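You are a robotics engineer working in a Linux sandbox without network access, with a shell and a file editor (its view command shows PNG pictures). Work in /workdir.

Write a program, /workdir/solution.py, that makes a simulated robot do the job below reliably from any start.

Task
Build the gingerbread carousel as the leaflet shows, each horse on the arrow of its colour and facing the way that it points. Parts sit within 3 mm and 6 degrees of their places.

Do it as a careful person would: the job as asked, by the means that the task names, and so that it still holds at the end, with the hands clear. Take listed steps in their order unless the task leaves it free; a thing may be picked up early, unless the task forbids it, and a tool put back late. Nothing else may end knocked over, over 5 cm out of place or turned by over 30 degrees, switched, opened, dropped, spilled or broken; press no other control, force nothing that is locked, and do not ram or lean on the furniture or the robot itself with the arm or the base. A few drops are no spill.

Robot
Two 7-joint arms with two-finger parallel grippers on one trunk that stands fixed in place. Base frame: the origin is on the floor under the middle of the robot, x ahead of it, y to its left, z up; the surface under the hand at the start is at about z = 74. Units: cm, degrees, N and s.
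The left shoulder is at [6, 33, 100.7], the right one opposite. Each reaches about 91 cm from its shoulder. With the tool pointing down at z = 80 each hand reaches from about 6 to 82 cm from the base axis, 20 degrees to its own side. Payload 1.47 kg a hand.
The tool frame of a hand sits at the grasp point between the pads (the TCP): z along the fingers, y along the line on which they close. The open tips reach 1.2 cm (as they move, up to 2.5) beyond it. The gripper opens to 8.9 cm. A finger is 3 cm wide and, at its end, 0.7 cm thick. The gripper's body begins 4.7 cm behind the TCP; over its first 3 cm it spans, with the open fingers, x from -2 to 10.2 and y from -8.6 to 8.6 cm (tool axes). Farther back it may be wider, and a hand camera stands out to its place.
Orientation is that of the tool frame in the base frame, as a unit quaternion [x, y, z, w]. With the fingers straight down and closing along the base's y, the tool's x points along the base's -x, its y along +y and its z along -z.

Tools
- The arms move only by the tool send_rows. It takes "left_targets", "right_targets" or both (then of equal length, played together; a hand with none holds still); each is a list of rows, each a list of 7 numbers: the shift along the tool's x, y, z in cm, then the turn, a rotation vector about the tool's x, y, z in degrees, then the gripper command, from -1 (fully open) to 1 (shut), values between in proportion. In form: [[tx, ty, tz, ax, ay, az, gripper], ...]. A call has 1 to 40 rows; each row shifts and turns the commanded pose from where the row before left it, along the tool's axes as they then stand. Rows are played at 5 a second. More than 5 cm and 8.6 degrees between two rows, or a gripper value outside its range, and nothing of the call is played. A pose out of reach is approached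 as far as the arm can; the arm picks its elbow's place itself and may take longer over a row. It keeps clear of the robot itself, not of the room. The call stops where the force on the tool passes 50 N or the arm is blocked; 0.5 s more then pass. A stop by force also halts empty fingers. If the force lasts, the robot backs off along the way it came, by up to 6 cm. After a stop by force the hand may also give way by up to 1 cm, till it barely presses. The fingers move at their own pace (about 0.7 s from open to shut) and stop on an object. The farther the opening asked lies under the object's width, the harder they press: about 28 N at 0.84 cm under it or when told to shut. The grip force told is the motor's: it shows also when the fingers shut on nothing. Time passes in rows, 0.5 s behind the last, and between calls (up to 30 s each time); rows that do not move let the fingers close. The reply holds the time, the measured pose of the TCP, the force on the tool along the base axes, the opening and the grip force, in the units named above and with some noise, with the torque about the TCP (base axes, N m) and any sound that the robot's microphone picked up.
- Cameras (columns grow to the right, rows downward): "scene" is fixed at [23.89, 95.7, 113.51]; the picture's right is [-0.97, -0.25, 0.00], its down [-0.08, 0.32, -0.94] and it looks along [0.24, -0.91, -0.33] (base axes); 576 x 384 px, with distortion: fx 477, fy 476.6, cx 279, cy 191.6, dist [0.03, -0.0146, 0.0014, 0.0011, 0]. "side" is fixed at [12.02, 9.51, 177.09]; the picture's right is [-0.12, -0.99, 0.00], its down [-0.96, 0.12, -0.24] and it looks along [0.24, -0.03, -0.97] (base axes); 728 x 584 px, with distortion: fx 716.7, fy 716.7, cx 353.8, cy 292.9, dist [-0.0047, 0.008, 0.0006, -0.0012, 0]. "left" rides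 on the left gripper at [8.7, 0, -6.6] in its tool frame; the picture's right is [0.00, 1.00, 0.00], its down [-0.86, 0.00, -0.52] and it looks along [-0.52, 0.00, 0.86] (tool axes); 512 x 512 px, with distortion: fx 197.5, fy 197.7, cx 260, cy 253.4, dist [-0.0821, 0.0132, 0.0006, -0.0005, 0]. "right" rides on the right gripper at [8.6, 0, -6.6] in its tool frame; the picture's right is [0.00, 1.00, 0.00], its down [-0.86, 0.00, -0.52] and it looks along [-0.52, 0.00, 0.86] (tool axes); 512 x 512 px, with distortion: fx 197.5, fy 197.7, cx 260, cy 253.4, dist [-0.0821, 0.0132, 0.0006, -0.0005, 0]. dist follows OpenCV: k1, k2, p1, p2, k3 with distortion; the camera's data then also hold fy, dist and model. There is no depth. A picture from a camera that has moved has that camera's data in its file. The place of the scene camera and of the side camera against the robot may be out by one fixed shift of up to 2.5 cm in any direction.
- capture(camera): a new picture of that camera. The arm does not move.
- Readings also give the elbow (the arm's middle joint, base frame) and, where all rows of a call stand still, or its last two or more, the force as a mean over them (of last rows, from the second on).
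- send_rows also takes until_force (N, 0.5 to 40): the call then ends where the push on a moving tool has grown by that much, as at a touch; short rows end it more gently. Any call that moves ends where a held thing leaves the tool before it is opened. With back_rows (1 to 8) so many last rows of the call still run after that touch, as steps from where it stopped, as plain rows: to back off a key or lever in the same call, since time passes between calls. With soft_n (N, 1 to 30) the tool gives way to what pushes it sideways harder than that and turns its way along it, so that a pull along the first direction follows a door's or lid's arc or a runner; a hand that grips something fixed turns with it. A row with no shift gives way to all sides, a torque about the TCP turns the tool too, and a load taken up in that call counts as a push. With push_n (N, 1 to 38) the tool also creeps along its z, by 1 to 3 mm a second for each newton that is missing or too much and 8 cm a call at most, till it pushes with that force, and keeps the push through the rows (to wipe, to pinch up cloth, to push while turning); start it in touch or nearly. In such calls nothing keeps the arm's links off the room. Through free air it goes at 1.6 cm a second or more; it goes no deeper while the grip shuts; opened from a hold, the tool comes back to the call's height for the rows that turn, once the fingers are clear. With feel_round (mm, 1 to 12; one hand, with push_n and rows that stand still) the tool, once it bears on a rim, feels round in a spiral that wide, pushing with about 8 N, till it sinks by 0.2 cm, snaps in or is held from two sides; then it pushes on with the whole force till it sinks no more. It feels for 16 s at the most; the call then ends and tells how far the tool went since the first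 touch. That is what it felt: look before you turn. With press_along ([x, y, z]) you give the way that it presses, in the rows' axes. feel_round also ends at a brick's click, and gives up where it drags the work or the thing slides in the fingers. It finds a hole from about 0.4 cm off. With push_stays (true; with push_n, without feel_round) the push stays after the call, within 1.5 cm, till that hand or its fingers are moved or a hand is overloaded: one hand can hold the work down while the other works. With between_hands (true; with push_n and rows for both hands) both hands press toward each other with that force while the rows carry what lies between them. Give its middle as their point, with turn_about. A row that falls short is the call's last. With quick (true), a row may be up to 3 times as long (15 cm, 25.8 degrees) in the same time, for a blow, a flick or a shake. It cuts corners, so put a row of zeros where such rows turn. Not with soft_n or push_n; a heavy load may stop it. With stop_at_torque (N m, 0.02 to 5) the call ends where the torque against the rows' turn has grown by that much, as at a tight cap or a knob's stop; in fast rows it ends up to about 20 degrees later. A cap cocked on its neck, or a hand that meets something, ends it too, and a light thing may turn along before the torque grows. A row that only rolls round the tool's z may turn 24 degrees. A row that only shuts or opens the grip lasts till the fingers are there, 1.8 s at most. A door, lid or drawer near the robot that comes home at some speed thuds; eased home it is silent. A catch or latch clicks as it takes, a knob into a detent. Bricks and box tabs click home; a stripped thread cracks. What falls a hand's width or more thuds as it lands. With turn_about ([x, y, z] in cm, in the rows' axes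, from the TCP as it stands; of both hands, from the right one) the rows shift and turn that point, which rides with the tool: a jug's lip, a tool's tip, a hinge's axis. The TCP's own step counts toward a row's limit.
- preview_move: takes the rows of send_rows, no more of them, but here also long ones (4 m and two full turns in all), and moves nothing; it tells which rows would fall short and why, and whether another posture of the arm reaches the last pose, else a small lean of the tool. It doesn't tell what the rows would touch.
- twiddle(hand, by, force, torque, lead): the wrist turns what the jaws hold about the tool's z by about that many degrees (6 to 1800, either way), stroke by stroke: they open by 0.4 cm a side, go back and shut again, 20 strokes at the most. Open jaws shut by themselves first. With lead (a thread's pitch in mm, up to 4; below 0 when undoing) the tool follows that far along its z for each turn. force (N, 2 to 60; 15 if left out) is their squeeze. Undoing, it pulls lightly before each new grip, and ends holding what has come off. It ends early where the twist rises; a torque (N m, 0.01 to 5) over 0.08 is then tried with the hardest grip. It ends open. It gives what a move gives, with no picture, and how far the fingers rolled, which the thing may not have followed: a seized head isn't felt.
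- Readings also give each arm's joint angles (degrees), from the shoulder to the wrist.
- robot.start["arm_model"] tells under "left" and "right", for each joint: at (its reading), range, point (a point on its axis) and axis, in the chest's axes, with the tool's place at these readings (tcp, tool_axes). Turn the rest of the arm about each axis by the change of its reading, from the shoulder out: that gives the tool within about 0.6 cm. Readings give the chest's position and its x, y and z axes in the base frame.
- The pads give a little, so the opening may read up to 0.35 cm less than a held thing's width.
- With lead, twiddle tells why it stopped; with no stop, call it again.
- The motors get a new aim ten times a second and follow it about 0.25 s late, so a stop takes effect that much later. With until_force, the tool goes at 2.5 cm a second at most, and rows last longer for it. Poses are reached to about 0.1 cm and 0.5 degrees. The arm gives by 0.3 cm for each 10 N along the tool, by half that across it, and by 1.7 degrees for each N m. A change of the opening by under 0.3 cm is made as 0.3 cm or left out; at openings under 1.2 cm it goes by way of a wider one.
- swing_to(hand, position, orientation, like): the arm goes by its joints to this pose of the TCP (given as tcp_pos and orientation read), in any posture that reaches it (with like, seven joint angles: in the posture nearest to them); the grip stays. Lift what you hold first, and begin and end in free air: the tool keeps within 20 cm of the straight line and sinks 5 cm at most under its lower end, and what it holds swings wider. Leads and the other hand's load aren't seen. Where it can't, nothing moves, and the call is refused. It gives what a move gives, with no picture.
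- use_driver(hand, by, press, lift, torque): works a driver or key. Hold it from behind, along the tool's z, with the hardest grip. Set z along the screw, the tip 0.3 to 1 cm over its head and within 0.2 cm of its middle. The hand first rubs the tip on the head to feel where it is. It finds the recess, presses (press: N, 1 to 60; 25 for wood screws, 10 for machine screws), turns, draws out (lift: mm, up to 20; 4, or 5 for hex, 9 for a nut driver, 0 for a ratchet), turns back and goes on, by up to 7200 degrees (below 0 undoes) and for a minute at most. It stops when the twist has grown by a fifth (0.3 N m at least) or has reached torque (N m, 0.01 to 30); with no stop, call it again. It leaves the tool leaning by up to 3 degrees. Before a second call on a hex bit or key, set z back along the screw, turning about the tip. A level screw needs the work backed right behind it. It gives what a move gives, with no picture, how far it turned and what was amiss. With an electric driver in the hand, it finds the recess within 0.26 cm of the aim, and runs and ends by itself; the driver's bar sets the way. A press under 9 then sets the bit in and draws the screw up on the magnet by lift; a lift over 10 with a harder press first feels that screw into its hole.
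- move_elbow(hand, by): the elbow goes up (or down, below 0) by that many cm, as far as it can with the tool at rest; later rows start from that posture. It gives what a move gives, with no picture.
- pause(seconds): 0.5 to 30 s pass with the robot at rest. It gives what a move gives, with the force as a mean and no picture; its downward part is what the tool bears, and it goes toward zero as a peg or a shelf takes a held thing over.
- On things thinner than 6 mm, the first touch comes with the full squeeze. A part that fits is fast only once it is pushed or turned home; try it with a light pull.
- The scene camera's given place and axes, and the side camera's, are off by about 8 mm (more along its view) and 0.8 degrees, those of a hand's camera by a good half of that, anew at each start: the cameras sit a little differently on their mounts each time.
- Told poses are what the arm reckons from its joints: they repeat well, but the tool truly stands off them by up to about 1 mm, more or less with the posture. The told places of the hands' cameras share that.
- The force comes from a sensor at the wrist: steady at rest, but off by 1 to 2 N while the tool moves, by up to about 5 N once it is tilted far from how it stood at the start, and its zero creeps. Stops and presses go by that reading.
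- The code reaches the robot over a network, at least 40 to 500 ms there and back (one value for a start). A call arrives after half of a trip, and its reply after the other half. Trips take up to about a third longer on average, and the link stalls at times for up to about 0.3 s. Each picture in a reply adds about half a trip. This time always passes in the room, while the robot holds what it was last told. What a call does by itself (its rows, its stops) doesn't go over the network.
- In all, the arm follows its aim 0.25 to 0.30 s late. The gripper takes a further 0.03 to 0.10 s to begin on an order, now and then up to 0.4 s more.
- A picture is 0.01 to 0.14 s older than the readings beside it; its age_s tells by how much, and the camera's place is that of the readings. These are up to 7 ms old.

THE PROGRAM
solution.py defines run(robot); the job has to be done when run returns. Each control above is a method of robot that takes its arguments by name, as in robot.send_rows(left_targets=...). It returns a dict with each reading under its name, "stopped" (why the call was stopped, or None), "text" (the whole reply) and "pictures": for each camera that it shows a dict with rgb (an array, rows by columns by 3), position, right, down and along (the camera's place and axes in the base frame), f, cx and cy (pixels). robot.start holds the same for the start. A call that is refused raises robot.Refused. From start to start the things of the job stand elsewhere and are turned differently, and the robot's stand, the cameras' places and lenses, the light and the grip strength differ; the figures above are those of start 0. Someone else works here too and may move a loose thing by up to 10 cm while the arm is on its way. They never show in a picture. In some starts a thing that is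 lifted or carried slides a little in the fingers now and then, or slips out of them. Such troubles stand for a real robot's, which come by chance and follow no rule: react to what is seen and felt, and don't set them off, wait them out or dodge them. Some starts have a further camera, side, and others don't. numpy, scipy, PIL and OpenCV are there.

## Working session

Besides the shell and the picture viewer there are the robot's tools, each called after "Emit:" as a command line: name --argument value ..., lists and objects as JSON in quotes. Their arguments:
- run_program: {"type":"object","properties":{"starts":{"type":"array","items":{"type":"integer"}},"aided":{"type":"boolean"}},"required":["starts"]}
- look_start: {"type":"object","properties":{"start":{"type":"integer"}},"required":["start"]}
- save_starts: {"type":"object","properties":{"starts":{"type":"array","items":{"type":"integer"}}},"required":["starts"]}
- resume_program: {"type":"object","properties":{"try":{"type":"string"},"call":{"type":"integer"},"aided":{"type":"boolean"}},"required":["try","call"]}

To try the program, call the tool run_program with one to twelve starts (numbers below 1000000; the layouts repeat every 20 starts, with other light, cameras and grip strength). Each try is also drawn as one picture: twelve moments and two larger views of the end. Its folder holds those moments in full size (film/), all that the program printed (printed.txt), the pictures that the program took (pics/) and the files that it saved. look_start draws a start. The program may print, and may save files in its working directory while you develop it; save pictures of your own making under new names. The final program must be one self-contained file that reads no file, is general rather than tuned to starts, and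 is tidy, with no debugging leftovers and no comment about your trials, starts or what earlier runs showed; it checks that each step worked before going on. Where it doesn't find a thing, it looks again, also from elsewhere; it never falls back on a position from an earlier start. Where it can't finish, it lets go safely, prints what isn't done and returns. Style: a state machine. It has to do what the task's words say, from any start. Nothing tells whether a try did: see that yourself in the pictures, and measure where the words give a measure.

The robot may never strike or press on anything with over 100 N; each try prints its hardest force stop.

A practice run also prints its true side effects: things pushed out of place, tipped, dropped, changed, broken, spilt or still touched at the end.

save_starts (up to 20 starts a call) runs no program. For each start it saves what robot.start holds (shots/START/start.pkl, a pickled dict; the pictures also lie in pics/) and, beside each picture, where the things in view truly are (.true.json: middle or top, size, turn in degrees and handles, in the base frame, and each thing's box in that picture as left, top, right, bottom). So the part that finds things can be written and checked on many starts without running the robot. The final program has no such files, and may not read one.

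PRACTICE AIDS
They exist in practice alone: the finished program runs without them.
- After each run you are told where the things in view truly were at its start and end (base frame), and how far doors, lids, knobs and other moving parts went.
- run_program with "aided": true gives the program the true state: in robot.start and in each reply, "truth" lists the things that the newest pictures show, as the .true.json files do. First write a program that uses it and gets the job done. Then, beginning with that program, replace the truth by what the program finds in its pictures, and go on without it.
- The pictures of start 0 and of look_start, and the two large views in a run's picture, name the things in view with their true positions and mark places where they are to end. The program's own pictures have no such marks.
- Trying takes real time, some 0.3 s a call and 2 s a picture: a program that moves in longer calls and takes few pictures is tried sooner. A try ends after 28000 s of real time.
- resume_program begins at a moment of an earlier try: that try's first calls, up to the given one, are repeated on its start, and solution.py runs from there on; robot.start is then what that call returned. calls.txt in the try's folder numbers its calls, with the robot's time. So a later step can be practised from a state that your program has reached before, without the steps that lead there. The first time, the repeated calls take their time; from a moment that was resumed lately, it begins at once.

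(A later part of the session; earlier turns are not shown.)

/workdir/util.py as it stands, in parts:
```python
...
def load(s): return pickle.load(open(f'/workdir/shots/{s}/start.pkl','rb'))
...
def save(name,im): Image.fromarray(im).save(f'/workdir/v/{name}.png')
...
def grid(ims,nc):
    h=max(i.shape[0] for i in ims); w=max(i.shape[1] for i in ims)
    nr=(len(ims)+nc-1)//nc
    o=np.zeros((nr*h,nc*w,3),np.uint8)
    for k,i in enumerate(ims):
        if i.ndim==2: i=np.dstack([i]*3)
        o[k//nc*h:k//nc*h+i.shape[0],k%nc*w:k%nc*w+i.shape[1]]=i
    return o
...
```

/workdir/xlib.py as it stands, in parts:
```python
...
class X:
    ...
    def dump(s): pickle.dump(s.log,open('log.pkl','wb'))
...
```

Emit:
run_program --starts '[0]' --aided true

```text
start 0: the program ran to its end; ended at 168 s after 108 calls; force stops 0; side effects: horse blue broken; picture: runs/003_start0/film.png
truly, at the start (base frame, cm): gingerbread base middle [48.2, 13.0, 76.9], turned -90.0 degrees; pink gingerbread horse middle [51.2, -20.2, 79.0], turned 180.0 degrees; blue gingerbread horse middle [51.2, -4.6, 79.0], turned 0.0 degrees; green gingerbread horse middle [51.2, -25.4, 79.0], turned 0.0 degrees; yellow gingerbread horse middle [51.2, -9.8, 79.0], turned 180.0 degrees; purple gingerbread horse middle [51.2, -15.0, 79.0], turned 0.0 degrees; wafer column middle [33.7, 29.5, 80.8], turned -90.0 degrees; candy stick middle [36.7, -8.6, 82.6], turned -90.0 degrees; gumdrop middle [31.5, 23.4, 76.5], turned -90.0 degrees; candy stick middle [36.7, -13.2, 82.6], turned -90.0 degrees; gumdrop middle [31.5, 18.2, 76.5], turned -90.0 degrees; candy stick middle [36.7, -17.8, 82.6], turned -90.0 degrees; gumdrop middle [31.5, 13.0, 76.5], turned -90.0 degrees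; candy stick middle [36.7, -22.4, 82.6], turned -90.0 degrees; gumdrop middle [31.5, 7.8, 76.5], turned -90.0 degrees; candy stick middle [36.7, -27.0, 82.6], turned -90.0 degrees
truly, at the end (base frame, cm): gingerbread base middle [48.2, 13.0, 76.9], turned -90.0 degrees; pink gingerbread horse middle [51.2, -20.2, 79.0], turned 180.0 degrees; blue gingerbread horse middle [-775.0, 425.0, -5997.0], turned 0.0 degrees; green gingerbread horse middle [51.2, -25.4, 79.0], turned 0.0 degrees; yellow gingerbread horse middle [51.2, -9.8, 79.0], turned 180.0 degrees; purple gingerbread horse middle [51.2, -15.0, 79.0], turned 0.0 degrees; wafer column middle [33.7, 29.5, 80.8], turned -90.0 degrees; candy stick middle [36.7, -8.6, 82.6], turned -90.0 degrees; gumdrop middle [31.5, 23.4, 76.5], turned -90.0 degrees; candy stick middle [36.7, -13.2, 82.6], turned -90.0 degrees; gumdrop middle [31.5, 18.2, 76.5], turned -90.0 degrees; candy stick middle [36.4, -18.2, 82.6], turned -86.0 degrees; gumdrop middle [31.5, 13.0, 76.5], turned -90.0 degrees; candy stick middle [36.7, -22.4, 82.6], turned -90.0 degrees; gumdrop middle [31.5, 7.8, 76.5], turned -90.0 degrees; candy stick middle [36.7, -27.0, 82.6], turned -90.0 degrees
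02, -0.01] open 1.0 27.5 j [41.9, -26.1, -11.5, 129.3, -6.5, 77.1, 32.1] stop stopped in row 4 (right hand): the arm was blocked (forearm on something outside); the commanded pose is now the measured one [] 2.0
   RESYNC tion: [0.0, 0.01, 100.7]
chest axes: [[1.0, -0.0001, -0.0001], [0.0001, 1.0, -0.0002], [0.0001, 0.0002, 1.0]]
hardest press of base, trunk or arm so far: 71 N
stops so far: 3
stopped in row 4 (right hand): the arm was blocked (forearm on something outside); the commanded pose is now the measured one
send right 4 {} t 155.4 pos [ 36.77 -17.87  90.02] err [ 0.07 -0.07  0.02] [-0.    0.11  0.  ] F [-0.2, 0.0, -0.1] T [0.01, -0.02, -0.01] open 1.0 27.9 j [39.9, -19.7, -12.6, 147.8, -7.1, 52.2, 31.4] stop None [] 2.8
send right 7 {'until_force': 5} t 157.6 pos [ 36.73 -17.81  88.59] err [ 0.03 -0.01  1.79] [-0.11 -0.   -0.  ] F [-0.1, -0.4, 0.6] T [0.01, -0.01, 0.0] open 1.0 28.3 j [39.7, -18.0, -12.6, 149.0, -7.0, 49.4, 31.4] stop stopped in row 5 (right hand): the force on the tool changed by as much as was asked; the commanded pose now lies on the row's line, as far along as the tool got [] 2.7
   RESYNC 1, 100.7]
chest axes: [[1.0, 0.0, 0.0], [0.0, 1.0, 0.0], [0.0, 0.0, 1.0]]
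hardest press of base, trunk or arm so far: 71 N
stops so far: 3
stopped in row 5 (right hand): the force on the tool changed by as much as was asked; the commanded pose now lies on the row's line, as far along as the tool got
send right 1 {} t 158.9 pos [ 36.71 -17.82  88.58] err [-0.02 -0.01 -0.01] [0.11 0.   0.  ] F [-0.1, -0.3, 0.2] T [0.05, 0.0, 0.0] open 2.95 0.0 j [39.7, -18.1, -12.6, 149.1, -7.0, 49.3, 31.3] stop None [] 2.4
send right 2 {} t 160.1 pos [ 36.64 -17.87  94.97] err [-0.06 -0.07 -0.03] [0.11 0.11 0.12] F [-0.3, -0.3, -0.3] T [0.04, -0.03, 0.0] open 2.95 0.0 j [39.1, -24.0, -11.0, 142.7, -6.6, 61.6, 31.3] stop None [] 2.2
send right 12 {} t 163.3 pos [36.63 -1.03 97.03] err [-0.07 -0.03  0.03] [-0.24  0.08 -0.16] F [-0.1, -0.4, 0.0] T [0.07, -0.01, -0.01] open 2.95 0.0 j [56.2, -5.3, -9.6, 122.3, -1.2, 62.6, -42.9] stop None [] 2.4
send right 3 {} t 164.7 pos [36.68 -8.82 93.04] err [-0.02 -0.    0.02] [-0.4   0.24 -0.08] F [-0.3, -0.6, 0.5] T [0.1, -0.03, 0.0] open 2.95 0.1 j [55.4, -13.5, -16.5, 137.0, -4.6, 55.6, -48.1] stop None [] 1.0
send right 12 {} t 168.3 pos [ 39.97 -20.07 103.99] err [-0.03 -0.07 -0.01] [0.46 0.34 0.11] F [0.0, -0.3, -0.1] T [0.05, 0.02, 0.01] open 2.95 0.2 j [33.7, -23.4, -10.9, 127.5, -4.2, 75.1, 24.9] stop None [] 2.4
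```

```bash
cd /workdir; grep -E "^send" runs/003_start0/printed.txt | sed -E 's/ T \[[^]]*\]//; s/stop None//' | cut -c1-260 | sed -n '11,22p;38,70p'; python -c "
from util import *
L=pickle.load(open('runs/003_start0/log.pkl','rb'))
print([(i,p['tag']) for i,p in enumerate(L)])
seen={}
for p in L:
    for t in p['truth'] or []:
        seen.setdefault(t['name'],t)
for k,v in seen.items():
    if 'horse' not in k: print(v)
save('a',grid([p['rgb'][60:430,60:460] for p in L[22:]],5))
"
```

```text
send right 12 {} t 34.6 pos [ 43.99  -5.06 101.91] err [-0.01 -0.06 -0.09] [ 0.    0.23 -0.23] F [-0.3, -0.2, -0.3] open 8.88 0.1 j [50.6, -1.4, -14.0, 109.9, -0.5, 71.3, 36.6]  [] 2.8
send right 1 {} t 35.6 pos [ 44.02  -5.03 101.95] err [ 0.02 -0.03 -0.05] [-0.11  0.23  0.  ] F [0.0, -0.1, -0.1] open 8.88 0.0 j [50.6, -1.3, -14.0, 109.7, -0.5, 71.4, 36.8]  [] 1.7
send right 1 {} t 36.6 pos [ 44.02  -5.03 101.95] err [ 0.02 -0.03 -0.05] [-0.11  0.23  0.  ] F [0.1, 0.2, 0.0] open 8.88 0.1 j [50.6, -1.3, -14.0, 109.7, -0.5, 71.4, 36.8]  [] 1.1
send right 1 {} t 37.6 pos [ 44.02  -5.03 101.95] err [ 0.02 -0.03 -0.05] [-0.11  0.23  0.  ] F [0.0, -0.1, -0.1] open 8.88 0.0 j [50.6, -1.3, -14.0, 109.7, -0.5, 71.4, 36.8]  [] 0.8
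send right 1 {} t 38.6 pos [ 44.02  -5.03 101.95] err [-0.03 -0.03 -0.05] [-0.11  0.23  0.  ] F [0.1, 0.0, -0.1] open 8.88 0.1 j [50.6, -1.3, -14.0, 109.7, -0.5, 71.4, 36.8]  [] 0.8
send right 1 {} t 39.6 pos [ 44.13  -5.   101.93] err [ 0.03  0.   -0.07] [-0.11  0.23  0.  ] F [0.0, -0.1, -0.2] open 8.88 0.1 j [50.5, -1.1, -14.0, 109.5, -0.5, 71.5, 36.7]  [] 1.0
send right 1 {} t 40.6 pos [ 44.12  -4.99 101.93] err [-0.03  0.01 -0.07] [-0.11  0.23  0.  ] F [0.0, 0.0, -0.2] open 8.88 0.0 j [50.5, -1.1, -14.0, 109.5, -0.5, 71.5, 36.7]  [] 1.5
send right 1 {} t 41.7 pos [ 44.12  -4.99 101.93] err [ 0.02  0.01 -0.07] [-0.11  0.23  0.  ] F [-0.1, 0.2, 0.0] open 8.88 0.1 j [50.5, -1.1, -14.0, 109.5, -0.5, 71.5, 36.7]  [] 0.8
send right 1 {} t 42.7 pos [ 44.12  -4.99 101.93] err [ 0.07  0.01 -0.07] [-0.11  0.23  0.  ] F [0.0, -0.1, -0.1] open 8.88 0.0 j [50.5, -1.1, -14.0, 109.5, -0.5, 71.5, 36.7]  [] 0.7
send right 1 {} t 43.7 pos [ 44.01  -5.02 101.95] err [ 0.01 -0.02 -0.05] [-0.11  0.11  0.  ] F [-0.1, 0.1, -0.3] open 8.88 0.1 j [50.6, -1.3, -14.0, 109.7, -0.5, 71.4, 36.8]  [] 0.7
send right 5 {} t 45.5 pos [ 44.02 -25.06 101.96] err [ 0.02 -0.06 -0.04] [ 0.11  0.23 -0.11] F [-0.2, 0.1, -0.1] open 8.88 0.1 j [41.1, -19.6, -25.6, 126.0, -8.8, 71.8, 19.5]  [] 1.2
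send left 8 {} t 48.7 pos [ 44.02  25.13 101.96] err [ 0.02  0.13 -0.04] [-0.16  0.   -0.16] F [0.1, -0.3, 0.1] open 8.88 0.1 j [-55.7, -34.0, 54.0, 124.5, 27.5, 78.4, 77.4]  [] 2.9
send left 8 {} t 93.5 pos [ 44.03  25.03 104.03] err [0.03 0.03 0.03] [-0.24 -0.08 -0.16] F [-0.1, -0.5, 0.0] open 8.88 0.0 j [-128.5, 21.9, 146.5, 122.7, -12.3, 75.9, 113.0]  [] 2.2
send right 1 {} t 95.0 pos [ 44.04 -25.03 102.01] err [ 0.04 -0.03  0.01] [-0.11  0.23  0.  ] F [-0.1, 0.2, 0.0] open 2.95 0.1 j [41.0, -19.4, -25.4, 125.8, -8.8, 71.9, 19.6]  [] 1.9
send right 7 {} t 98.0 pos [51.27 -4.74 90.07] err [ 0.07 -0.14  0.07] [-0.11  0.23  0.  ] F [0.0, -0.1, -0.2] open 2.95 0.0 j [47.1, 16.3, -16.5, 108.3, 5.3, 56.0, 28.3]  [] 2.3
send right 2 {} t 99.4 pos [51.19 -4.77 83.55] err [-0.01 -0.17  0.05] [-0.11  0.23  0.  ] F [0.0, 0.0, -0.1] open 2.95 0.0 j [48.5, 22.1, -17.7, 112.2, 8.8, 46.9, 26.0]  [] 1.0
send right 1 {'until_force': 5} t 102.8 pos [51.27 -4.68 80.13] err [ 0.07 -0.08 -0.07] [-0.11  0.23  0.  ] F [-0.2, 0.0, 0.0] open 2.95 0.1 j [47.6, 25.8, -16.5, 113.0, 10.3, 42.4, 25.1]  [] 2.1
send right 1 {} t 104.6 pos [51.25 -4.67 80.24] err [ 0.05 -0.07  0.04] [-0.11  0.23  0.  ] F [-0.3, 0.0, 0.1] open 1.03 28.1 j [47.6, 25.7, -16.5, 113.1, 10.2, 42.5, 25.1]  [] 2.1
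send right 4 {} t 106.6 pos [51.18 -4.7  88.02] err [-0.02 -0.1   0.02] [-0.11  0.23  0.  ] F [0.2, -0.1, -0.5] open 1.03 28.1 j [48.4, 17.9, -17.7, 109.9, 6.5, 53.1, 27.6]  [] 3.1
send right 5 {} t 108.9 pos [ 44.03  -8.1  103.93] err [ 0.03 -0.1  -0.07] [-0.23  0.11  0.  ] F [0.1, 0.0, -1.0] open 1.03 28.1 j [50.1, -5.1, -16.1, 110.4, -1.7, 74.4, 34.5]  [] 2.7
send left 8 {} t 111.4 pos [ 43.92  -0.19 109.  ] err [-0.08  0.09  0.01] [ 0.14  0.27 -0.08] F [-0.9, -1.4, -1.0] open 8.88 0.2 j [-98.9, 21.9, 129.8, 129.5, 52.1, 44.1, 85.9]  [] 3.3
send right 5 {} t 114.1 pos [ 44.06  -8.05 104.04] err [ 0.06 -0.05  0.04] [-0.08  0.22 -0.13] F [-0.1, 0.0, -0.3] open 1.03 27.5 j [50.6, -5.1, -16.5, 110.3, -1.6, 74.4, -5.6]  [] 2.7
send right 7 {} t 116.8 pos [ 44.03  -8.09 104.01] err [ 0.03 -0.09  0.01] [-0.16  0.   -0.16] F [-0.3, -0.1, -0.2] open 1.03 27.5 j [51.2, -5.1, -17.1, 110.3, -1.6, 74.5, -55.6]  [] 3.3
send left 8 {} t 119.6 pos [ 44.    25.05 104.02] err [0.   0.05 0.02] [ 0.24 -0.24 -0.16] F [0.4, -0.3, 0.3] open 8.88 0.0 j [-127.7, 21.8, 145.7, 122.4, -12.2, 76.3, 113.0]  [] 3.9
send right 12 {} t 122.8 pos [51.28 -4.68 91.98] err [ 0.08 -0.08 -0.02] [-0.23  0.34 -0.23] F [0.1, -0.7, -0.5] open 1.03 28.3 j [54.8, 15.7, -24.8, 106.8, 7.2, 58.8, 26.8]  [] 5.5
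send right 3 {} t 124.3 pos [51.3  -4.64 83.01] err [ 0.1  -0.04  0.01] [-0.23  0.11 -0.34] F [0.1, -0.2, -0.1] open 1.03 28.2 j [52.4, 23.5, -21.9, 111.8, 11.5, 46.8, 23.9]  [] 2.5
send right 6 {'until_force': 5} t 127.1 pos [51.32 -4.64 80.1 ] err [ 0.12 -0.04  0.1 ] [-0.23  0.11 -0.46] F [-0.2, 0.5, 0.1] open 1.03 28.6 j [53.2, 27.0, -22.5, 112.5, 14.5, 43.2, 21.9] stop stopped in row 6 (right hand): the force on the tool changed by as
send right 1 {} t 128.3 pos [51.2  -4.68 80.09] err [-0.12 -0.04 -0.01] [ 0.   -0.11 -0.  ] F [0.0, -0.1, 0.0] open 3.04 0.0 j [53.2, 26.9, -22.6, 112.8, 14.4, 43.2, 21.9]  [] 2.7
send right 4 {} t 130.1 pos [51.11 -4.7  95.05] err [-0.09 -0.1   0.05] [0.11 0.   0.  ] F [0.2, -0.2, 0.2] open 3.04 0.1 j [54.7, 13.9, -24.8, 103.8, 6.3, 63.7, 27.3]  [] 1.3
send right 5 {} t 132.9 pos [ 38.2  -16.19  94.82] err [ 1.5   1.61 -0.18] [-0.23  0.23  0.11] F [0.0, -0.3, -0.1] open 3.04 0.1 j [48.4, -20.6, -19.0, 139.6, -8.2, 60.1, 34.4] stop stopped in row 5 (right hand): the arm was blocked (forearm on something outsi
send right 3 {'until_force': 5} t 137.4 pos [ 36.7  -17.84  86.97] err [ 0.   -0.04 -0.03] [-0.   -0.    0.11] F [-0.3, -0.2, 0.1] open 3.04 0.0 j [46.6, -17.2, -20.2, 150.9, -9.0, 45.6, 33.3]  [] 2.9
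send right 1 {} t 139.2 pos [ 36.7  -17.81  86.99] err [ 0.   -0.01 -0.01] [-0.   -0.    0.11] F [-0.2, -0.2, 0.3] open 1.0 27.7 j [46.6, -17.2, -20.2, 150.9, -9.0, 45.6, 33.3]  [] 2.2
send right 9 {} t 142.3 pos [ 36.49 -17.63  94.18] err [-0.21  0.17 -9.82] [-1.03 -0.23 -0.69] F [0.0, -0.2, -0.1] open 1.0 27.9 j [41.2, -23.6, -12.5, 143.6, -7.3, 60.4, 32.3] stop stopped in row 6 (right hand): the arm was blocked (forearm on something outsi
send right 5 {} t 144.1 pos [ 43.99  -7.96 107.97] err [-0.01  0.04 -0.03] [-0.11 -0.   -0.  ] F [0.2, -0.3, -0.1] open 1.0 27.5 j [43.4, -4.0, -8.9, 102.7, -2.0, 82.0, 33.8]  [] 2.3
send left 8 {} t 146.8 pos [ 44.06  -0.26 109.01] err [0.06 0.02 0.02] [-0.19  0.02 -0.17] F [-0.7, -0.4, -1.2] open 8.88 0.1 j [-97.4, 22.4, 128.7, 129.6, 51.9, 43.2, 86.1]  [] 3.3
send left 2 {} t 148.8 pos [ 44.16  -6.03 107.49] err [0.16 0.14 0.01] [ 0.16 -0.05 -0.37] F [0.1, 1.7, -3.4] open 8.88 0.1 j [-86.9, 12.7, 123.1, 125.0, 62.7, 41.6, 81.7]  [] 2.2
send left 8 {} t 151.9 pos [ 43.97  24.93 104.08] err [-0.03 -0.07  0.08] [ 0.16 -0.32 -0.16] F [0.2, -0.3, 0.4] open 8.88 0.1 j [-124.1, 22.7, 143.0, 122.2, -13.4, 76.7, 114.3]  [] 3.3
send right 4 {} t 153.8 pos [ 36.88 -17.37 103.94] err [ 0.18  0.43 -0.06] [0. 0. 0.] F [0.0, -0.5, -0.2] open 1.0 27.5 j [41.9, -26.1, -11.5, 129.3, -6.5, 77.1, 32.1] stop stopped in row 4 (right hand): the arm was blocked (forearm on something outside); the 
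send right 4 {} t 155.4 pos [ 36.77 -17.87  90.02] err [ 0.07 -0.07  0.02] [-0.    0.11  0.  ] F [-0.2, 0.0, -0.1] open 1.0 27.9 j [39.9, -19.7, -12.6, 147.8, -7.1, 52.2, 31.4]  [] 2.8
send right 7 {'until_force': 5} t 157.6 pos [ 36.73 -17.81  88.59] err [ 0.03 -0.01  1.79] [-0.11 -0.   -0.  ] F [-0.1, -0.4, 0.6] open 1.0 28.3 j [39.7, -18.0, -12.6, 149.0, -7.0, 49.4, 31.4] stop stopped in row 5 (right hand): the force on the tool changed b
send right 1 {} t 158.9 pos [ 36.71 -17.82  88.58] err [-0.02 -0.01 -0.01] [0.11 0.   0.  ] F [-0.1, -0.3, 0.2] open 2.95 0.0 j [39.7, -18.1, -12.6, 149.1, -7.0, 49.3, 31.3]  [] 2.4
send right 2 {} t 160.1 pos [ 36.64 -17.87  94.97] err [-0.06 -0.07 -0.03] [0.11 0.11 0.12] F [-0.3, -0.3, -0.3] open 2.95 0.0 j [39.1, -24.0, -11.0, 142.7, -6.6, 61.6, 31.3]  [] 2.2
send right 12 {} t 163.3 pos [36.63 -1.03 97.03] err [-0.07 -0.03  0.03] [-0.24  0.08 -0.16] F [-0.1, -0.4, 0.0] open 2.95 0.0 j [56.2, -5.3, -9.6, 122.3, -1.2, 62.6, -42.9]  [] 2.4
send right 3 {} t 164.7 pos [36.68 -8.82 93.04] err [-0.02 -0.    0.02] [-0.4   0.24 -0.08] F [-0.3, -0.6, 0.5] open 2.95 0.1 j [55.4, -13.5, -16.5, 137.0, -4.6, 55.6, -48.1]  [] 1.0
send right 12 {} t 168.3 pos [ 39.97 -20.07 103.99] err [-0.03 -0.07 -0.01] [0.46 0.34 0.11] F [0.0, -0.3, -0.1] open 2.95 0.2 j [33.7, -23.4, -10.9, 127.5, -4.2, 75.1, 24.9]  [] 2.4
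[(0, 'baseR'), (1, 'baseR'), (2, 'baseR'), (3, 'baseR'), (4, 'baseR'), (5, 'baseR'), (6, 'baseR'), (7, 'baseR'), (8, 'baseL'), (9, 'baseL'), (10, 'baseL'), (11, 'baseL'), (12, 'baseL'), (13, 'baseL'), (14, 'baseL'), (15, 'roof'), (16, 'roof'), (17, 'roof'), (18, 'roof'), (19, 'cone'), (20, 'cone'), (21, 'col'), (22, 'horse hover'), (23, 'horse open'), (24, 'horse shut'), (25, 'horse held'), (26, 'horse'), (27, 'horse held'), (28, 'horse'), (29, 'horse'), (30, 'horse over rack'), (31, 'stick hover'), (32, 'stick open'), (33, 'stick'), (34, 'stick held'), (35, 'stick end'), (36, 'stick over rack'), (37, 'star')]
{'name': 'gingerbread base', 'centre': [48.2, 13.0, 76.9], 'size': [21.6, 21.6, 3.0], 'yaw': -90.0, 'tilt': 0, 'foot_top_z': [75.4, 78.4]}
{'name': 'wafer column', 'centre': [33.7, 29.5, 80.8], 'size': [3.6, 3.6, 10.8], 'yaw': -90.0, 'tilt': 0, 'foot_top_z': [75.4, 86.2]}
{'name': 'candy stick', 'centre': [36.7, -8.6, 82.6], 'size': [1.0, 1.0, 11.6], 'yaw': -90.0, 'tilt': 0, 'foot_top_z': [76.8, 88.4]}
{'name': 'gumdrop', 'centre': [31.5, 23.4, 76.5], 'size': [2.3, 2.3, 2.2], 'yaw': -90.0, 'tilt': 0, 'foot_top_z': [75.4, 77.5]}
```

View /workdir/v/a.png

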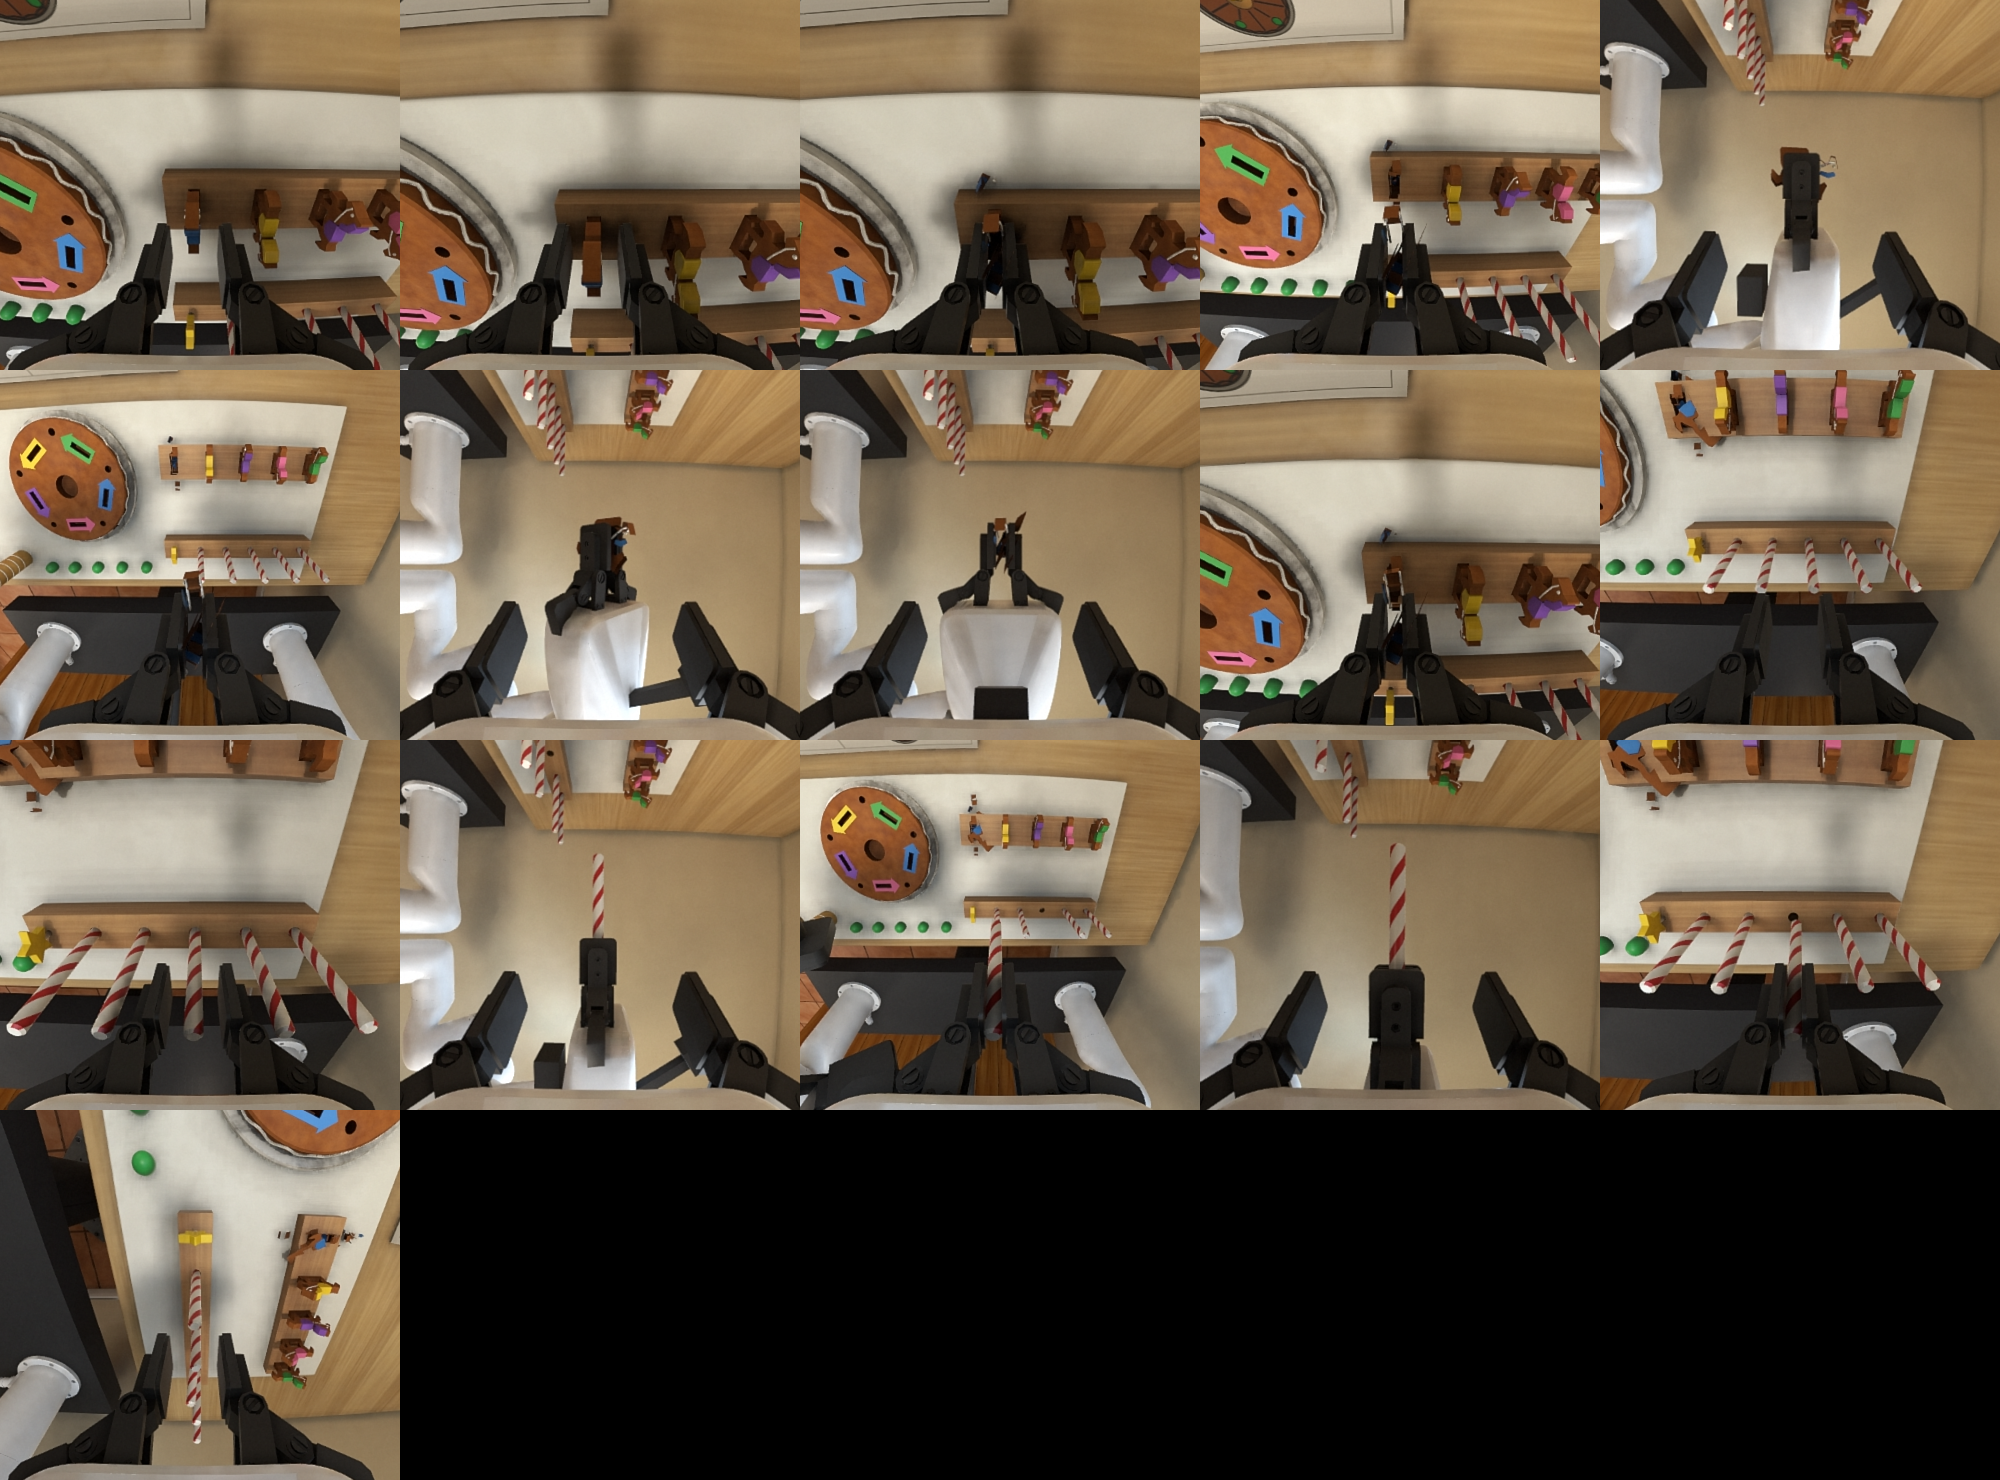

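```bash
cd /workdir
cat >> util.py <<'E'
from scipy.spatial.transform import Rotation as Rot
def proj(p,P):
    R=np.array([p['right'],p['down'],p['along']]); c=(np.asarray(P,float)-p['position'])@R.T
    x=c[...,0]/c[...,2]; y=c[...,1]/c[...,2]; r=x*x+y*y; k1,k2,p1,p2,k3=p['dist']
    g=1+r*(k1+r*(k2+r*k3))
    return np.stack([p['f']*(x*g+2*p1*x*y+p2*(r+2*x*x))+p['cx'],p['fy']*(y*g+p1*(r+2*y*y)+2*p2*x*y)+p['cy']],-1)
def rect(p,o,ex,ey,w,h,res):
    u=(np.arange(int(w/res))-int(w/res)//2)*res; v=(np.arange(int(h/res))-int(h/res)//2)*res
    P=np.array(o)+u[None,:,None]*np.array(ex)-v[:,None,None]*np.array(ey)
    uv=proj(p,P).astype(np.float32)
    return cv2.remap(p['rgb'],uv[...,0],uv[...,1],cv2.INTER_CUBIC)
def ruled(im,res,step=1.0):
    im=im.copy();h,w=im.shape[:2];o=im.copy()
    for k in range(-30,31):
        c=(0,255,255) if k%5==0 else (255,255,255)
        cv2.line(o,(int(w//2+k*step/res),0),(int(w//2+k*step/res),h),c,1);cv2.line(o,(0,int(h//2+k*step/res)),(w,int(h//2+k*step/res)),c,1)
    return cv2.addWeighted(im,.7,o,.3,0)
def fk(m,q):
    R=Rot.identity();t=np.zeros(3);pts=[]
    for a,pt,ax,qq in zip(m['at'],m['point'],m['axis'],q):
        pt=np.array(pt);pts.append(R.apply(pt)+t); r=Rot.from_rotvec(np.array(ax)/np.linalg.norm(ax)*np.radians(qq-a))
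        t=t+R.apply(pt-r.apply(pt));R=R*r
    pts.append(R.apply(m['tcp'])+t)
    return np.array(pts)+[0,0,100.7]
E
python -c "
from util import *
L=pickle.load(open('runs/003_start0/log.pkl','rb'))
m=load(0)['arm_model']['right']
for n,q in [('blk',[48.4,-20.6,-19,139.6,-8.2,60.1,34.4]),('blk',[41.2,-23.6,-12.5,143.6,-7.3,60.4,32.3]),('blk',[41.9,-26.1,-11.5,129.3,-6.5,77.1,32.1]),('ok',[39.1,-24,-11,142.7,-6.6,61.6,31.3]),('ok',[41.1,-19.6,-25.6,126,-8.8,71.8,19.5]),('ok',[46.6,-17.2,-20.2,150.9,-9,45.6,33.3]),('ok',[6.6,-27.6,-6.5,130.9,-2.9,76.4,-88.4])]:
    print(n,fk(m,q)[[3,4,7]].tolist().__repr__()[:0],fk(m,q)[3],fk(m,q)[4],fk(m,q)[7])
save('a',ruled(rect(L[4],[48.2,13,78.4],[1,0,0],[0,1,0],22,22,0.025),0.025))
save('b',grid([load(3)['pictures']['right']['rgb'],L[27]['rgb'],L[26]['rgb']],3))
"; grep -h "hardest" runs/003_start0/printed.txt
```

```text
blk  [  3.52 -38.37 129.88] [ 31.79 -20.3  119.51] [ 38.21 -16.16  94.84]
blk  [  1.46 -38.49 129.6 ] [ 30.04 -21.1  118.94] [ 36.42 -17.59  94.16]
blk  [  0.54 -39.3  129.28] [ 30.44 -20.89 128.73] [ 36.86 -17.38 103.95]
ok  [  1.04 -38.33 129.57] [ 30.12 -21.3  119.72] [ 36.64 -17.88  94.96]
ok  [  3.45 -38.24 129.89] [ 36.77 -27.67 126.6 ] [ 44.02 -25.12 101.94]
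ok  [  4.6  -37.12 130.15] [ 30.22 -21.8  111.67] [ 36.69 -17.81  86.98]
ok  [ -2.82 -34.62 129.09] [ 32.28 -34.08 128.66] [ 39.96 -33.81 103.99]
hardest press of base, trunk or arm so far: 33 N
hardest press of base, trunk or arm so far: 71 N
hardest press of base, trunk or arm so far: 71 N
hardest press of base, trunk or arm so far: 71 N
```

View /workdir/v/a.png

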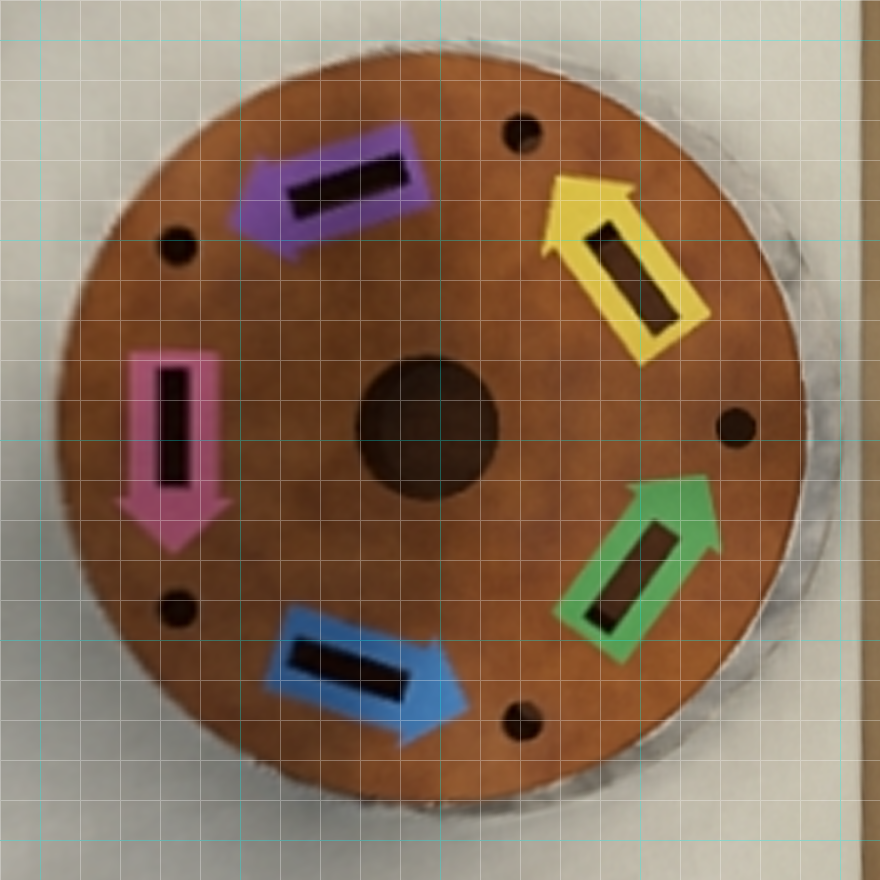

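View /workdir/v/b.png

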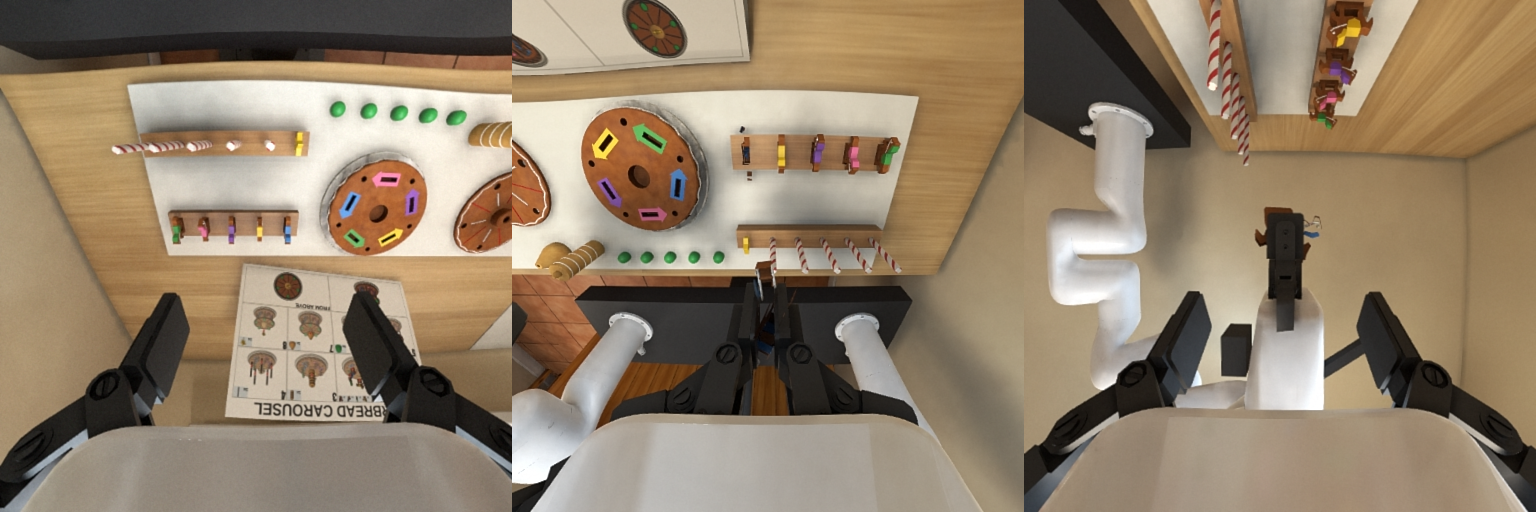

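```bash
cd /workdir
cat > ba0.py <<'E'
from util import *
from scipy.optimize import least_squares
from scipy.ndimage import map_coordinates, gaussian_filter1d
def corr(p,c):
    R=np.array([p['right'],p['down'],p['along']]).T
    R=Rot.from_matrix(R).as_matrix()
    q=dict(p); q['position']=p['position']+R@c[3:6]; R2=R@Rot.from_rotvec(c[:3]).as_matrix()
    q['right'],q['down'],q['along']=R2.T
    if len(c)>6: q['f']=p['f']*(1+c[6]);q['fy']=p['fy']*(1+c[6]);q['cx']=p['cx']+c[7];q['cy']=p['cy']+c[8]
    return q
def circ(c,r,n):
    a=np.arange(n)*2*np.pi/n; d=np.c_[np.cos(a),np.sin(a),0*a]
    return np.array(c)+r*d,np.c_[-d[:,1],d[:,0],0*a]
def poly(v,ns):
    P=[];T=[]
    for a,b,n in zip(v,np.roll(v,-1,0),ns):
        if n==0: continue
        t=(np.arange(n)+1)/(n+1); P.append(a+t[:,None]*(b-a)); T.append(np.tile((b-a)/np.linalg.norm(b-a),(n,1)))
    return np.vstack(P),np.vstack(T)
def base(m):
    rh,dh,rs,sl,sw,dc,tail,hw,hb,hh,tip,za,R,so=m
    out=[circ([0,0,0],dc/2,24)+(0,),circ([0,0,0],R,40)+(2,)]
    for k in range(5):
        r=Rot.from_euler('z',72*k,degrees=True); P,T=circ([rh,0,0],dh/2,12); out.append((r.apply(P),r.apply(T),0))
        r=Rot.from_euler('z',72*k+36,degrees=True)
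        P,T=poly(np.array([[rs-sw/2,-sl/2+so,za],[rs+sw/2,-sl/2+so,za],[rs+sw/2,sl/2+so,za],[rs-sw/2,sl/2+so,za]]),[1,6,1,6]); out.append((r.apply(P),r.apply(T),0))
        P,T=poly(np.array([[rs-hw,tail,za],[rs+hw,tail,za],[rs+hw,hb,za],[rs+hh,hb,za],[rs,tip,za],[rs-hh,hb,za],[rs-hw,hb,za]]),[4,6,0,3,3,0,6]); out.append((r.apply(P),r.apply(T),1))
    return np.vstack([o[0] for o in out]),np.vstack([o[1] for o in out]),np.concatenate([[o[2]]*len(o[0]) for o in out])
def edges(p,P,T,rng):
    uv=proj(p,P); t=proj(p,P+0.01*T)-uv; t/=np.linalg.norm(t,axis=1,keepdims=True); n=np.c_[t[:,1],-t[:,0]]
    s=np.arange(-rng-1,rng+1.01,0.25)
    g=uv[:,None,None]+s[None,:,None,None]*n[:,None,None]+np.array([-.7,0,.7])[None,None,:,None]*t[:,None,None]
    im=p['rgb'].astype(np.float32)
    pr=np.stack([map_coordinates(im[...,c],[g[...,1],g[...,0]],order=1).mean(2) for c in range(3)],-1)
    d=np.linalg.norm(gaussian_filter1d(pr,2.4,axis=1,order=1,mode='nearest'),axis=2)*4
    k=d[:,3:-3].argmax(1)+3; i=np.arange(len(k))
    a,b,c=d[i,k-1],d[i,k],d[i,k+1]
    ok=(b>6)&(b>=a)&(b>=c)&(uv>6).all(1)&(uv<505).all(1)
    off=s[k]+0.25*(a-c)/(2*(a-2*b+c)-1e-9)
    return uv+off[:,None]*n,n,ok
def place(P,x): return Rot.from_euler('z',x[3]).apply(P)+x[:3]
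if __name__=='__main__':
  L=pickle.load(open('runs/003_start0/log.pkl','rb'))
  res={}
  for tag in('baseR','baseL'):
    V=[p for p in L if p['tag']==tag]
    m0=np.array([7.7,1.05,6.35,3.05,.85,3.6,-1.9,1.12,1.8,1.5,3.15,0.0,9.35,0])
    # per view init by centre hole + stick holes
    obs=[]
    for p in V:
        im=rect(p,[48.2,13,78.4],[1,0,0],[0,1,0],22,22,0.05).astype(float).sum(2)
        T=np.zeros((360,360),np.float32)
        P,_,_=base(m0); cv2.circle(T,(180,180),36,1,-1)
        for k in range(5): cv2.circle(T,(int(180+154*np.cos(k*1.2566)),int(180-154*np.sin(k*1.2566))),10,4,-1)
        r=cv2.matchTemplate(-np.log(im+20).astype(np.float32),T,cv2.TM_CCOEFF); v,u=np.unravel_index(r.argmax(),r.shape)
        obs.append(np.array([48.2+(u-40)*.05,13-(v-40)*.05,78.4,0]))
    for intr in (0,1):
      x=np.r_[48.2,13,78.4,0,m0,np.zeros(6+3*intr)]
      for it,rng in enumerate([3,2,1.5,1.5]):
        P,T,kind=base(x[4:18]); E=[]
        for p,o in zip(V,obs):
            E.append(edges(p,place(P,o),T,rng) if it==0 else edges(corr(p,x[18:]),place(P,x),Rot.from_euler('z',x[3]).apply(T),rng))
        def f(x,split=False):
            P=place(base(x[4:18])[0],x)
            r=[(((proj(corr(p,x[18:]),P)-e)*n).sum(1)*np.where(kind==2,.3,1))[ok] for p,(e,n,ok) in zip(V,E)]
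            return r if split else np.concatenate(r)
        s=least_squares(f,x,loss='cauchy',f_scale=0.3,x_scale='jac'); x=s.x
      np.set_printoptions(precision=3)
      print(tag,'pose',x[:4],'\n model',x[4:18],'\n cam',np.degrees(x[18:21]),x[21:],'\n mad',np.array([np.median(abs(r)) for r in f(x,True)]))
      if not intr:
        res[tag]=x
        for p,(e,n,ok) in zip(V,E):
            q=corr(p,x[18:]);P=base(x[4:18])[0]
            s=least_squares(lambda y:((proj(q,place(P,y))-e)*n).sum(1)[ok&(kind<2)],x[:4],loss='cauchy',f_scale=.3)
            print('   view',(s.x-x[:4])*[1,1,1,57.3],np.median(abs(s.fun)).round(3))
  pickle.dump(res,open('cal0.pkl','wb'))
E
time python ba0.py
```

```text
baseR pose [48.239 12.897 78.447 -0.006] 
 model [ 7.692  0.982  6.31   3.006  0.822  3.604 -1.891  1.099  0.582  3.14   3.052  0.065  9.389 -0.001] 
 cam [-0.265  0.002  0.354] [ 0.391 -0.42  -0.16 ] 
 mad [0.091 0.105 0.123 0.069 0.104 0.122 0.076 0.086]
   view [-0.01   0.004  0.006 -0.019] 0.075
   view [-0.014  0.009  0.025  0.006] 0.08
   view [-0.01  -0.001  0.03  -0.024] 0.084
   view [ 0.002 -0.003 -0.004  0.02 ] 0.06
   view [ 0.005 -0.005 -0.027 -0.01 ] 0.068
   view [-0.018  0.015 -0.04  -0.04 ] 0.092
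   view [ 0.001 -0.002  0.009  0.009] 0.068
   view [-0.001  0.013  0.005  0.028] 0.07
baseR pose [48.239 12.896 78.451 -0.005] 
 model [ 7.729  0.987  6.34   3.021  0.825  3.621 -1.899  1.104  1.262  2.51   3.036  0.065  9.436 -0.001] 
 cam [-0.06  -0.096  0.308] [ 0.374 -0.408 -0.208 -0.002 -0.559 -0.79 ] 
 mad [0.091 0.104 0.118 0.069 0.103 0.124 0.073 0.083]
baseL pose [48.153 13.058 78.26  -0.042] 
 model [ 4.953  0.627  4.059  1.928  0.523  2.321 -1.218  0.711  1.669  0.404  2.046  0.057  6.043  0.   ] 
 cam [-0.162 -1.253  1.944] [ 0.234 -1.723  7.813] 
 mad [0.109 0.415 0.108 0.149 0.333 0.086 0.214]
   view [-0.008  0.002  0.012 -0.056] 0.088
   view [-0.043 -0.038 -0.007 -0.175] 0.138
   view [ 0.007 -0.002 -0.006  0.096] 0.102
   view [ 0.019 -0.012  0.038 -0.041] 0.079
   view [-0.018  0.051 -0.087 -0.119] 0.162
   view [ 0.002  0.005 -0.009  0.024] 0.078
   view [-0.005  0.022  0.012  0.078] 0.079
baseL pose [48.152 13.055 78.256 -0.041] 
 model [ 5.034  0.637  4.127  1.96   0.532  2.36  -1.238  0.719  2.39  -0.093  2.46   0.057  6.142 -0.   ] 
 cam [-0.335 -1.194  1.903] [ 0.247 -1.667  7.478  0.007  0.277  0.716] 
 mad [0.127 0.382 0.119 0.16  0.31  0.102 0.206]
real	0m25.372s
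user	0m43.109s
sys	0m1.125s
```

```bash
cd /workdir; cat > ba1.py <<'E'
from ba0 import *
np.set_printoptions(precision=3)
L=pickle.load(open('runs/003_start0/log.pkl','rb')); L2=pickle.load(open('runs/002_start0/log.pkl','rb'))
res=pickle.load(open('cal0.pkl','rb'))
x=res['baseR'].copy(); x[4+8]=1.8; x[4+9]=1.5
def fit(V,x,free,rngs,obs=None):
    for it,rng in enumerate(rngs):
        P,T,kind=base(x[4:18])
        E=[edges(p,place(P,obs[i]),T,rng) if (obs and it==0) else edges(corr(p,x[18:]),place(P,x),T,rng) for i,p in enumerate(V)]
        def f(y,split=False):
            z=x.copy(); z[free]=y
            P=place(base(z[4:18])[0],z)
            r=[(((proj(corr(p,z[18:]),P)-e)*n).sum(1)*np.where(kind==2,.3,1))[ok] for p,(e,n,ok) in zip(V,E)]
            return r if split else np.concatenate(r)
        s=least_squares(f,x[free],loss='cauchy',f_scale=0.3,x_scale='jac'); x=x.copy(); x[free]=s.x
    print('pose',x[:4],'\n model',x[4:18],'\n cam',np.degrees(x[18:21]),x[21:],'\n mad',np.array([np.median(abs(r)) for r in f(s.x,True)]))
    for p,(e,n,ok) in zip(V,E):
        q=corr(p,x[18:]);P=base(x[4:18])[0]
        s=least_squares(lambda y:((proj(q,place(P,y))-e)*n).sum(1)[ok&(kind<2)],x[:4],loss='cauchy',f_scale=.3)
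        print('   view',(s.x-x[:4])*[1,1,1,57.3],np.median(abs(s.fun)).round(3))
    return x
V=L[:8]+[L2[7],L2[8],L2[9],L[27],L[34]]
xr=fit(V,x,[i for i in range(24) if i not in(12,13)],[3,2,1.5,1.5])
V=L[8:15]; obs=[]
for p in V:
    im=rect(p,[48.2,13,78.4],[1,0,0],[0,1,0],22,22,0.05).astype(float).sum(2)
    T=np.zeros((360,360),np.float32); cv2.circle(T,(180,180),36,1,-1)
    for k in range(5): cv2.circle(T,(int(180+154*np.cos(k*1.2566)),int(180-154*np.sin(k*1.2566))),10,4,-1)
    r=cv2.matchTemplate(-np.log(im+20).astype(np.float32),T,cv2.TM_CCOEFF); v,u=np.unravel_index(r.argmax(),r.shape)
    obs.append(np.array([48.2+(u-40)*.05,13-(v-40)*.05,78.4,0]))
x=xr.copy(); x[18:]=0
xl=fit(V,x,[0,1,2,3,18,19,20,21,22,23],[4,4,3,2,1.5,1.5],obs)
pickle.dump({'right':xr,'left':xl},open('cal1.pkl','wb'))
E
time python ba1.py
```

```text
pose [48.239 12.895 78.45  -0.002] 
 model [ 7.802  0.998  6.399  3.051  0.834  3.661 -1.919  1.113  1.8    1.5    3.226  0.067  9.52  -0.002] 
 cam [-0.156  0.075  0.172] [ 0.382 -0.313 -0.476] 
 mad [0.098 0.113 0.129 0.07  0.103 0.113 0.091 0.094 0.089 0.108 0.16  0.141 0.117]
   view [-0.011  0.008  0.016 -0.002] 0.071
   view [-0.016  0.01   0.036  0.017] 0.08
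   view [-0.01   0.001  0.034 -0.005] 0.086
   view [ 0.002 -0.004  0.011  0.032] 0.059
   view [ 0.008 -0.006 -0.015  0.009] 0.073
   view [-0.014  0.014 -0.035 -0.027] 0.086
   view [ 0.004 -0.003  0.019  0.026] 0.075
   view [0.002 0.016 0.02  0.041] 0.066
   view [-0.007  0.005 -0.007 -0.021] 0.079
   view [-0.005 -0.006 -0.001 -0.035] 0.088
   view [-0.003  0.004 -0.016  0.001] 0.16
   view [ 0.026  0.038 -0.054 -0.035] 0.103
   view [-0.018  0.027 -0.049  0.021] 0.102
pose [48.137 12.999 78.276 -0.036] 
 model [ 7.802  0.998  6.399  3.051  0.834  3.661 -1.919  1.113  1.8    1.5    3.226  0.067  9.52  -0.002] 
 cam [-0.172 -1.078  1.653] [ 0.327 -0.027 -0.145] 
 mad [0.136 0.397 0.112 0.193 0.294 0.114 0.207]
   view [-0.017  0.001  0.058 -0.045] 0.09
   view [-0.086 -0.053 -0.024 -0.152] 0.101
   view [0.014 0.008 0.01  0.075] 0.097
   view [ 0.006 -0.034  0.031 -0.026] 0.096
   view [-0.015  0.052 -0.11  -0.125] 0.147
   view [ 0.014  0.015 -0.01   0.039] 0.078
   view [-0.006  0.046 -0.008  0.077] 0.078
real	0m6.449s
user	0m9.907s
sys	0m0.503s
```

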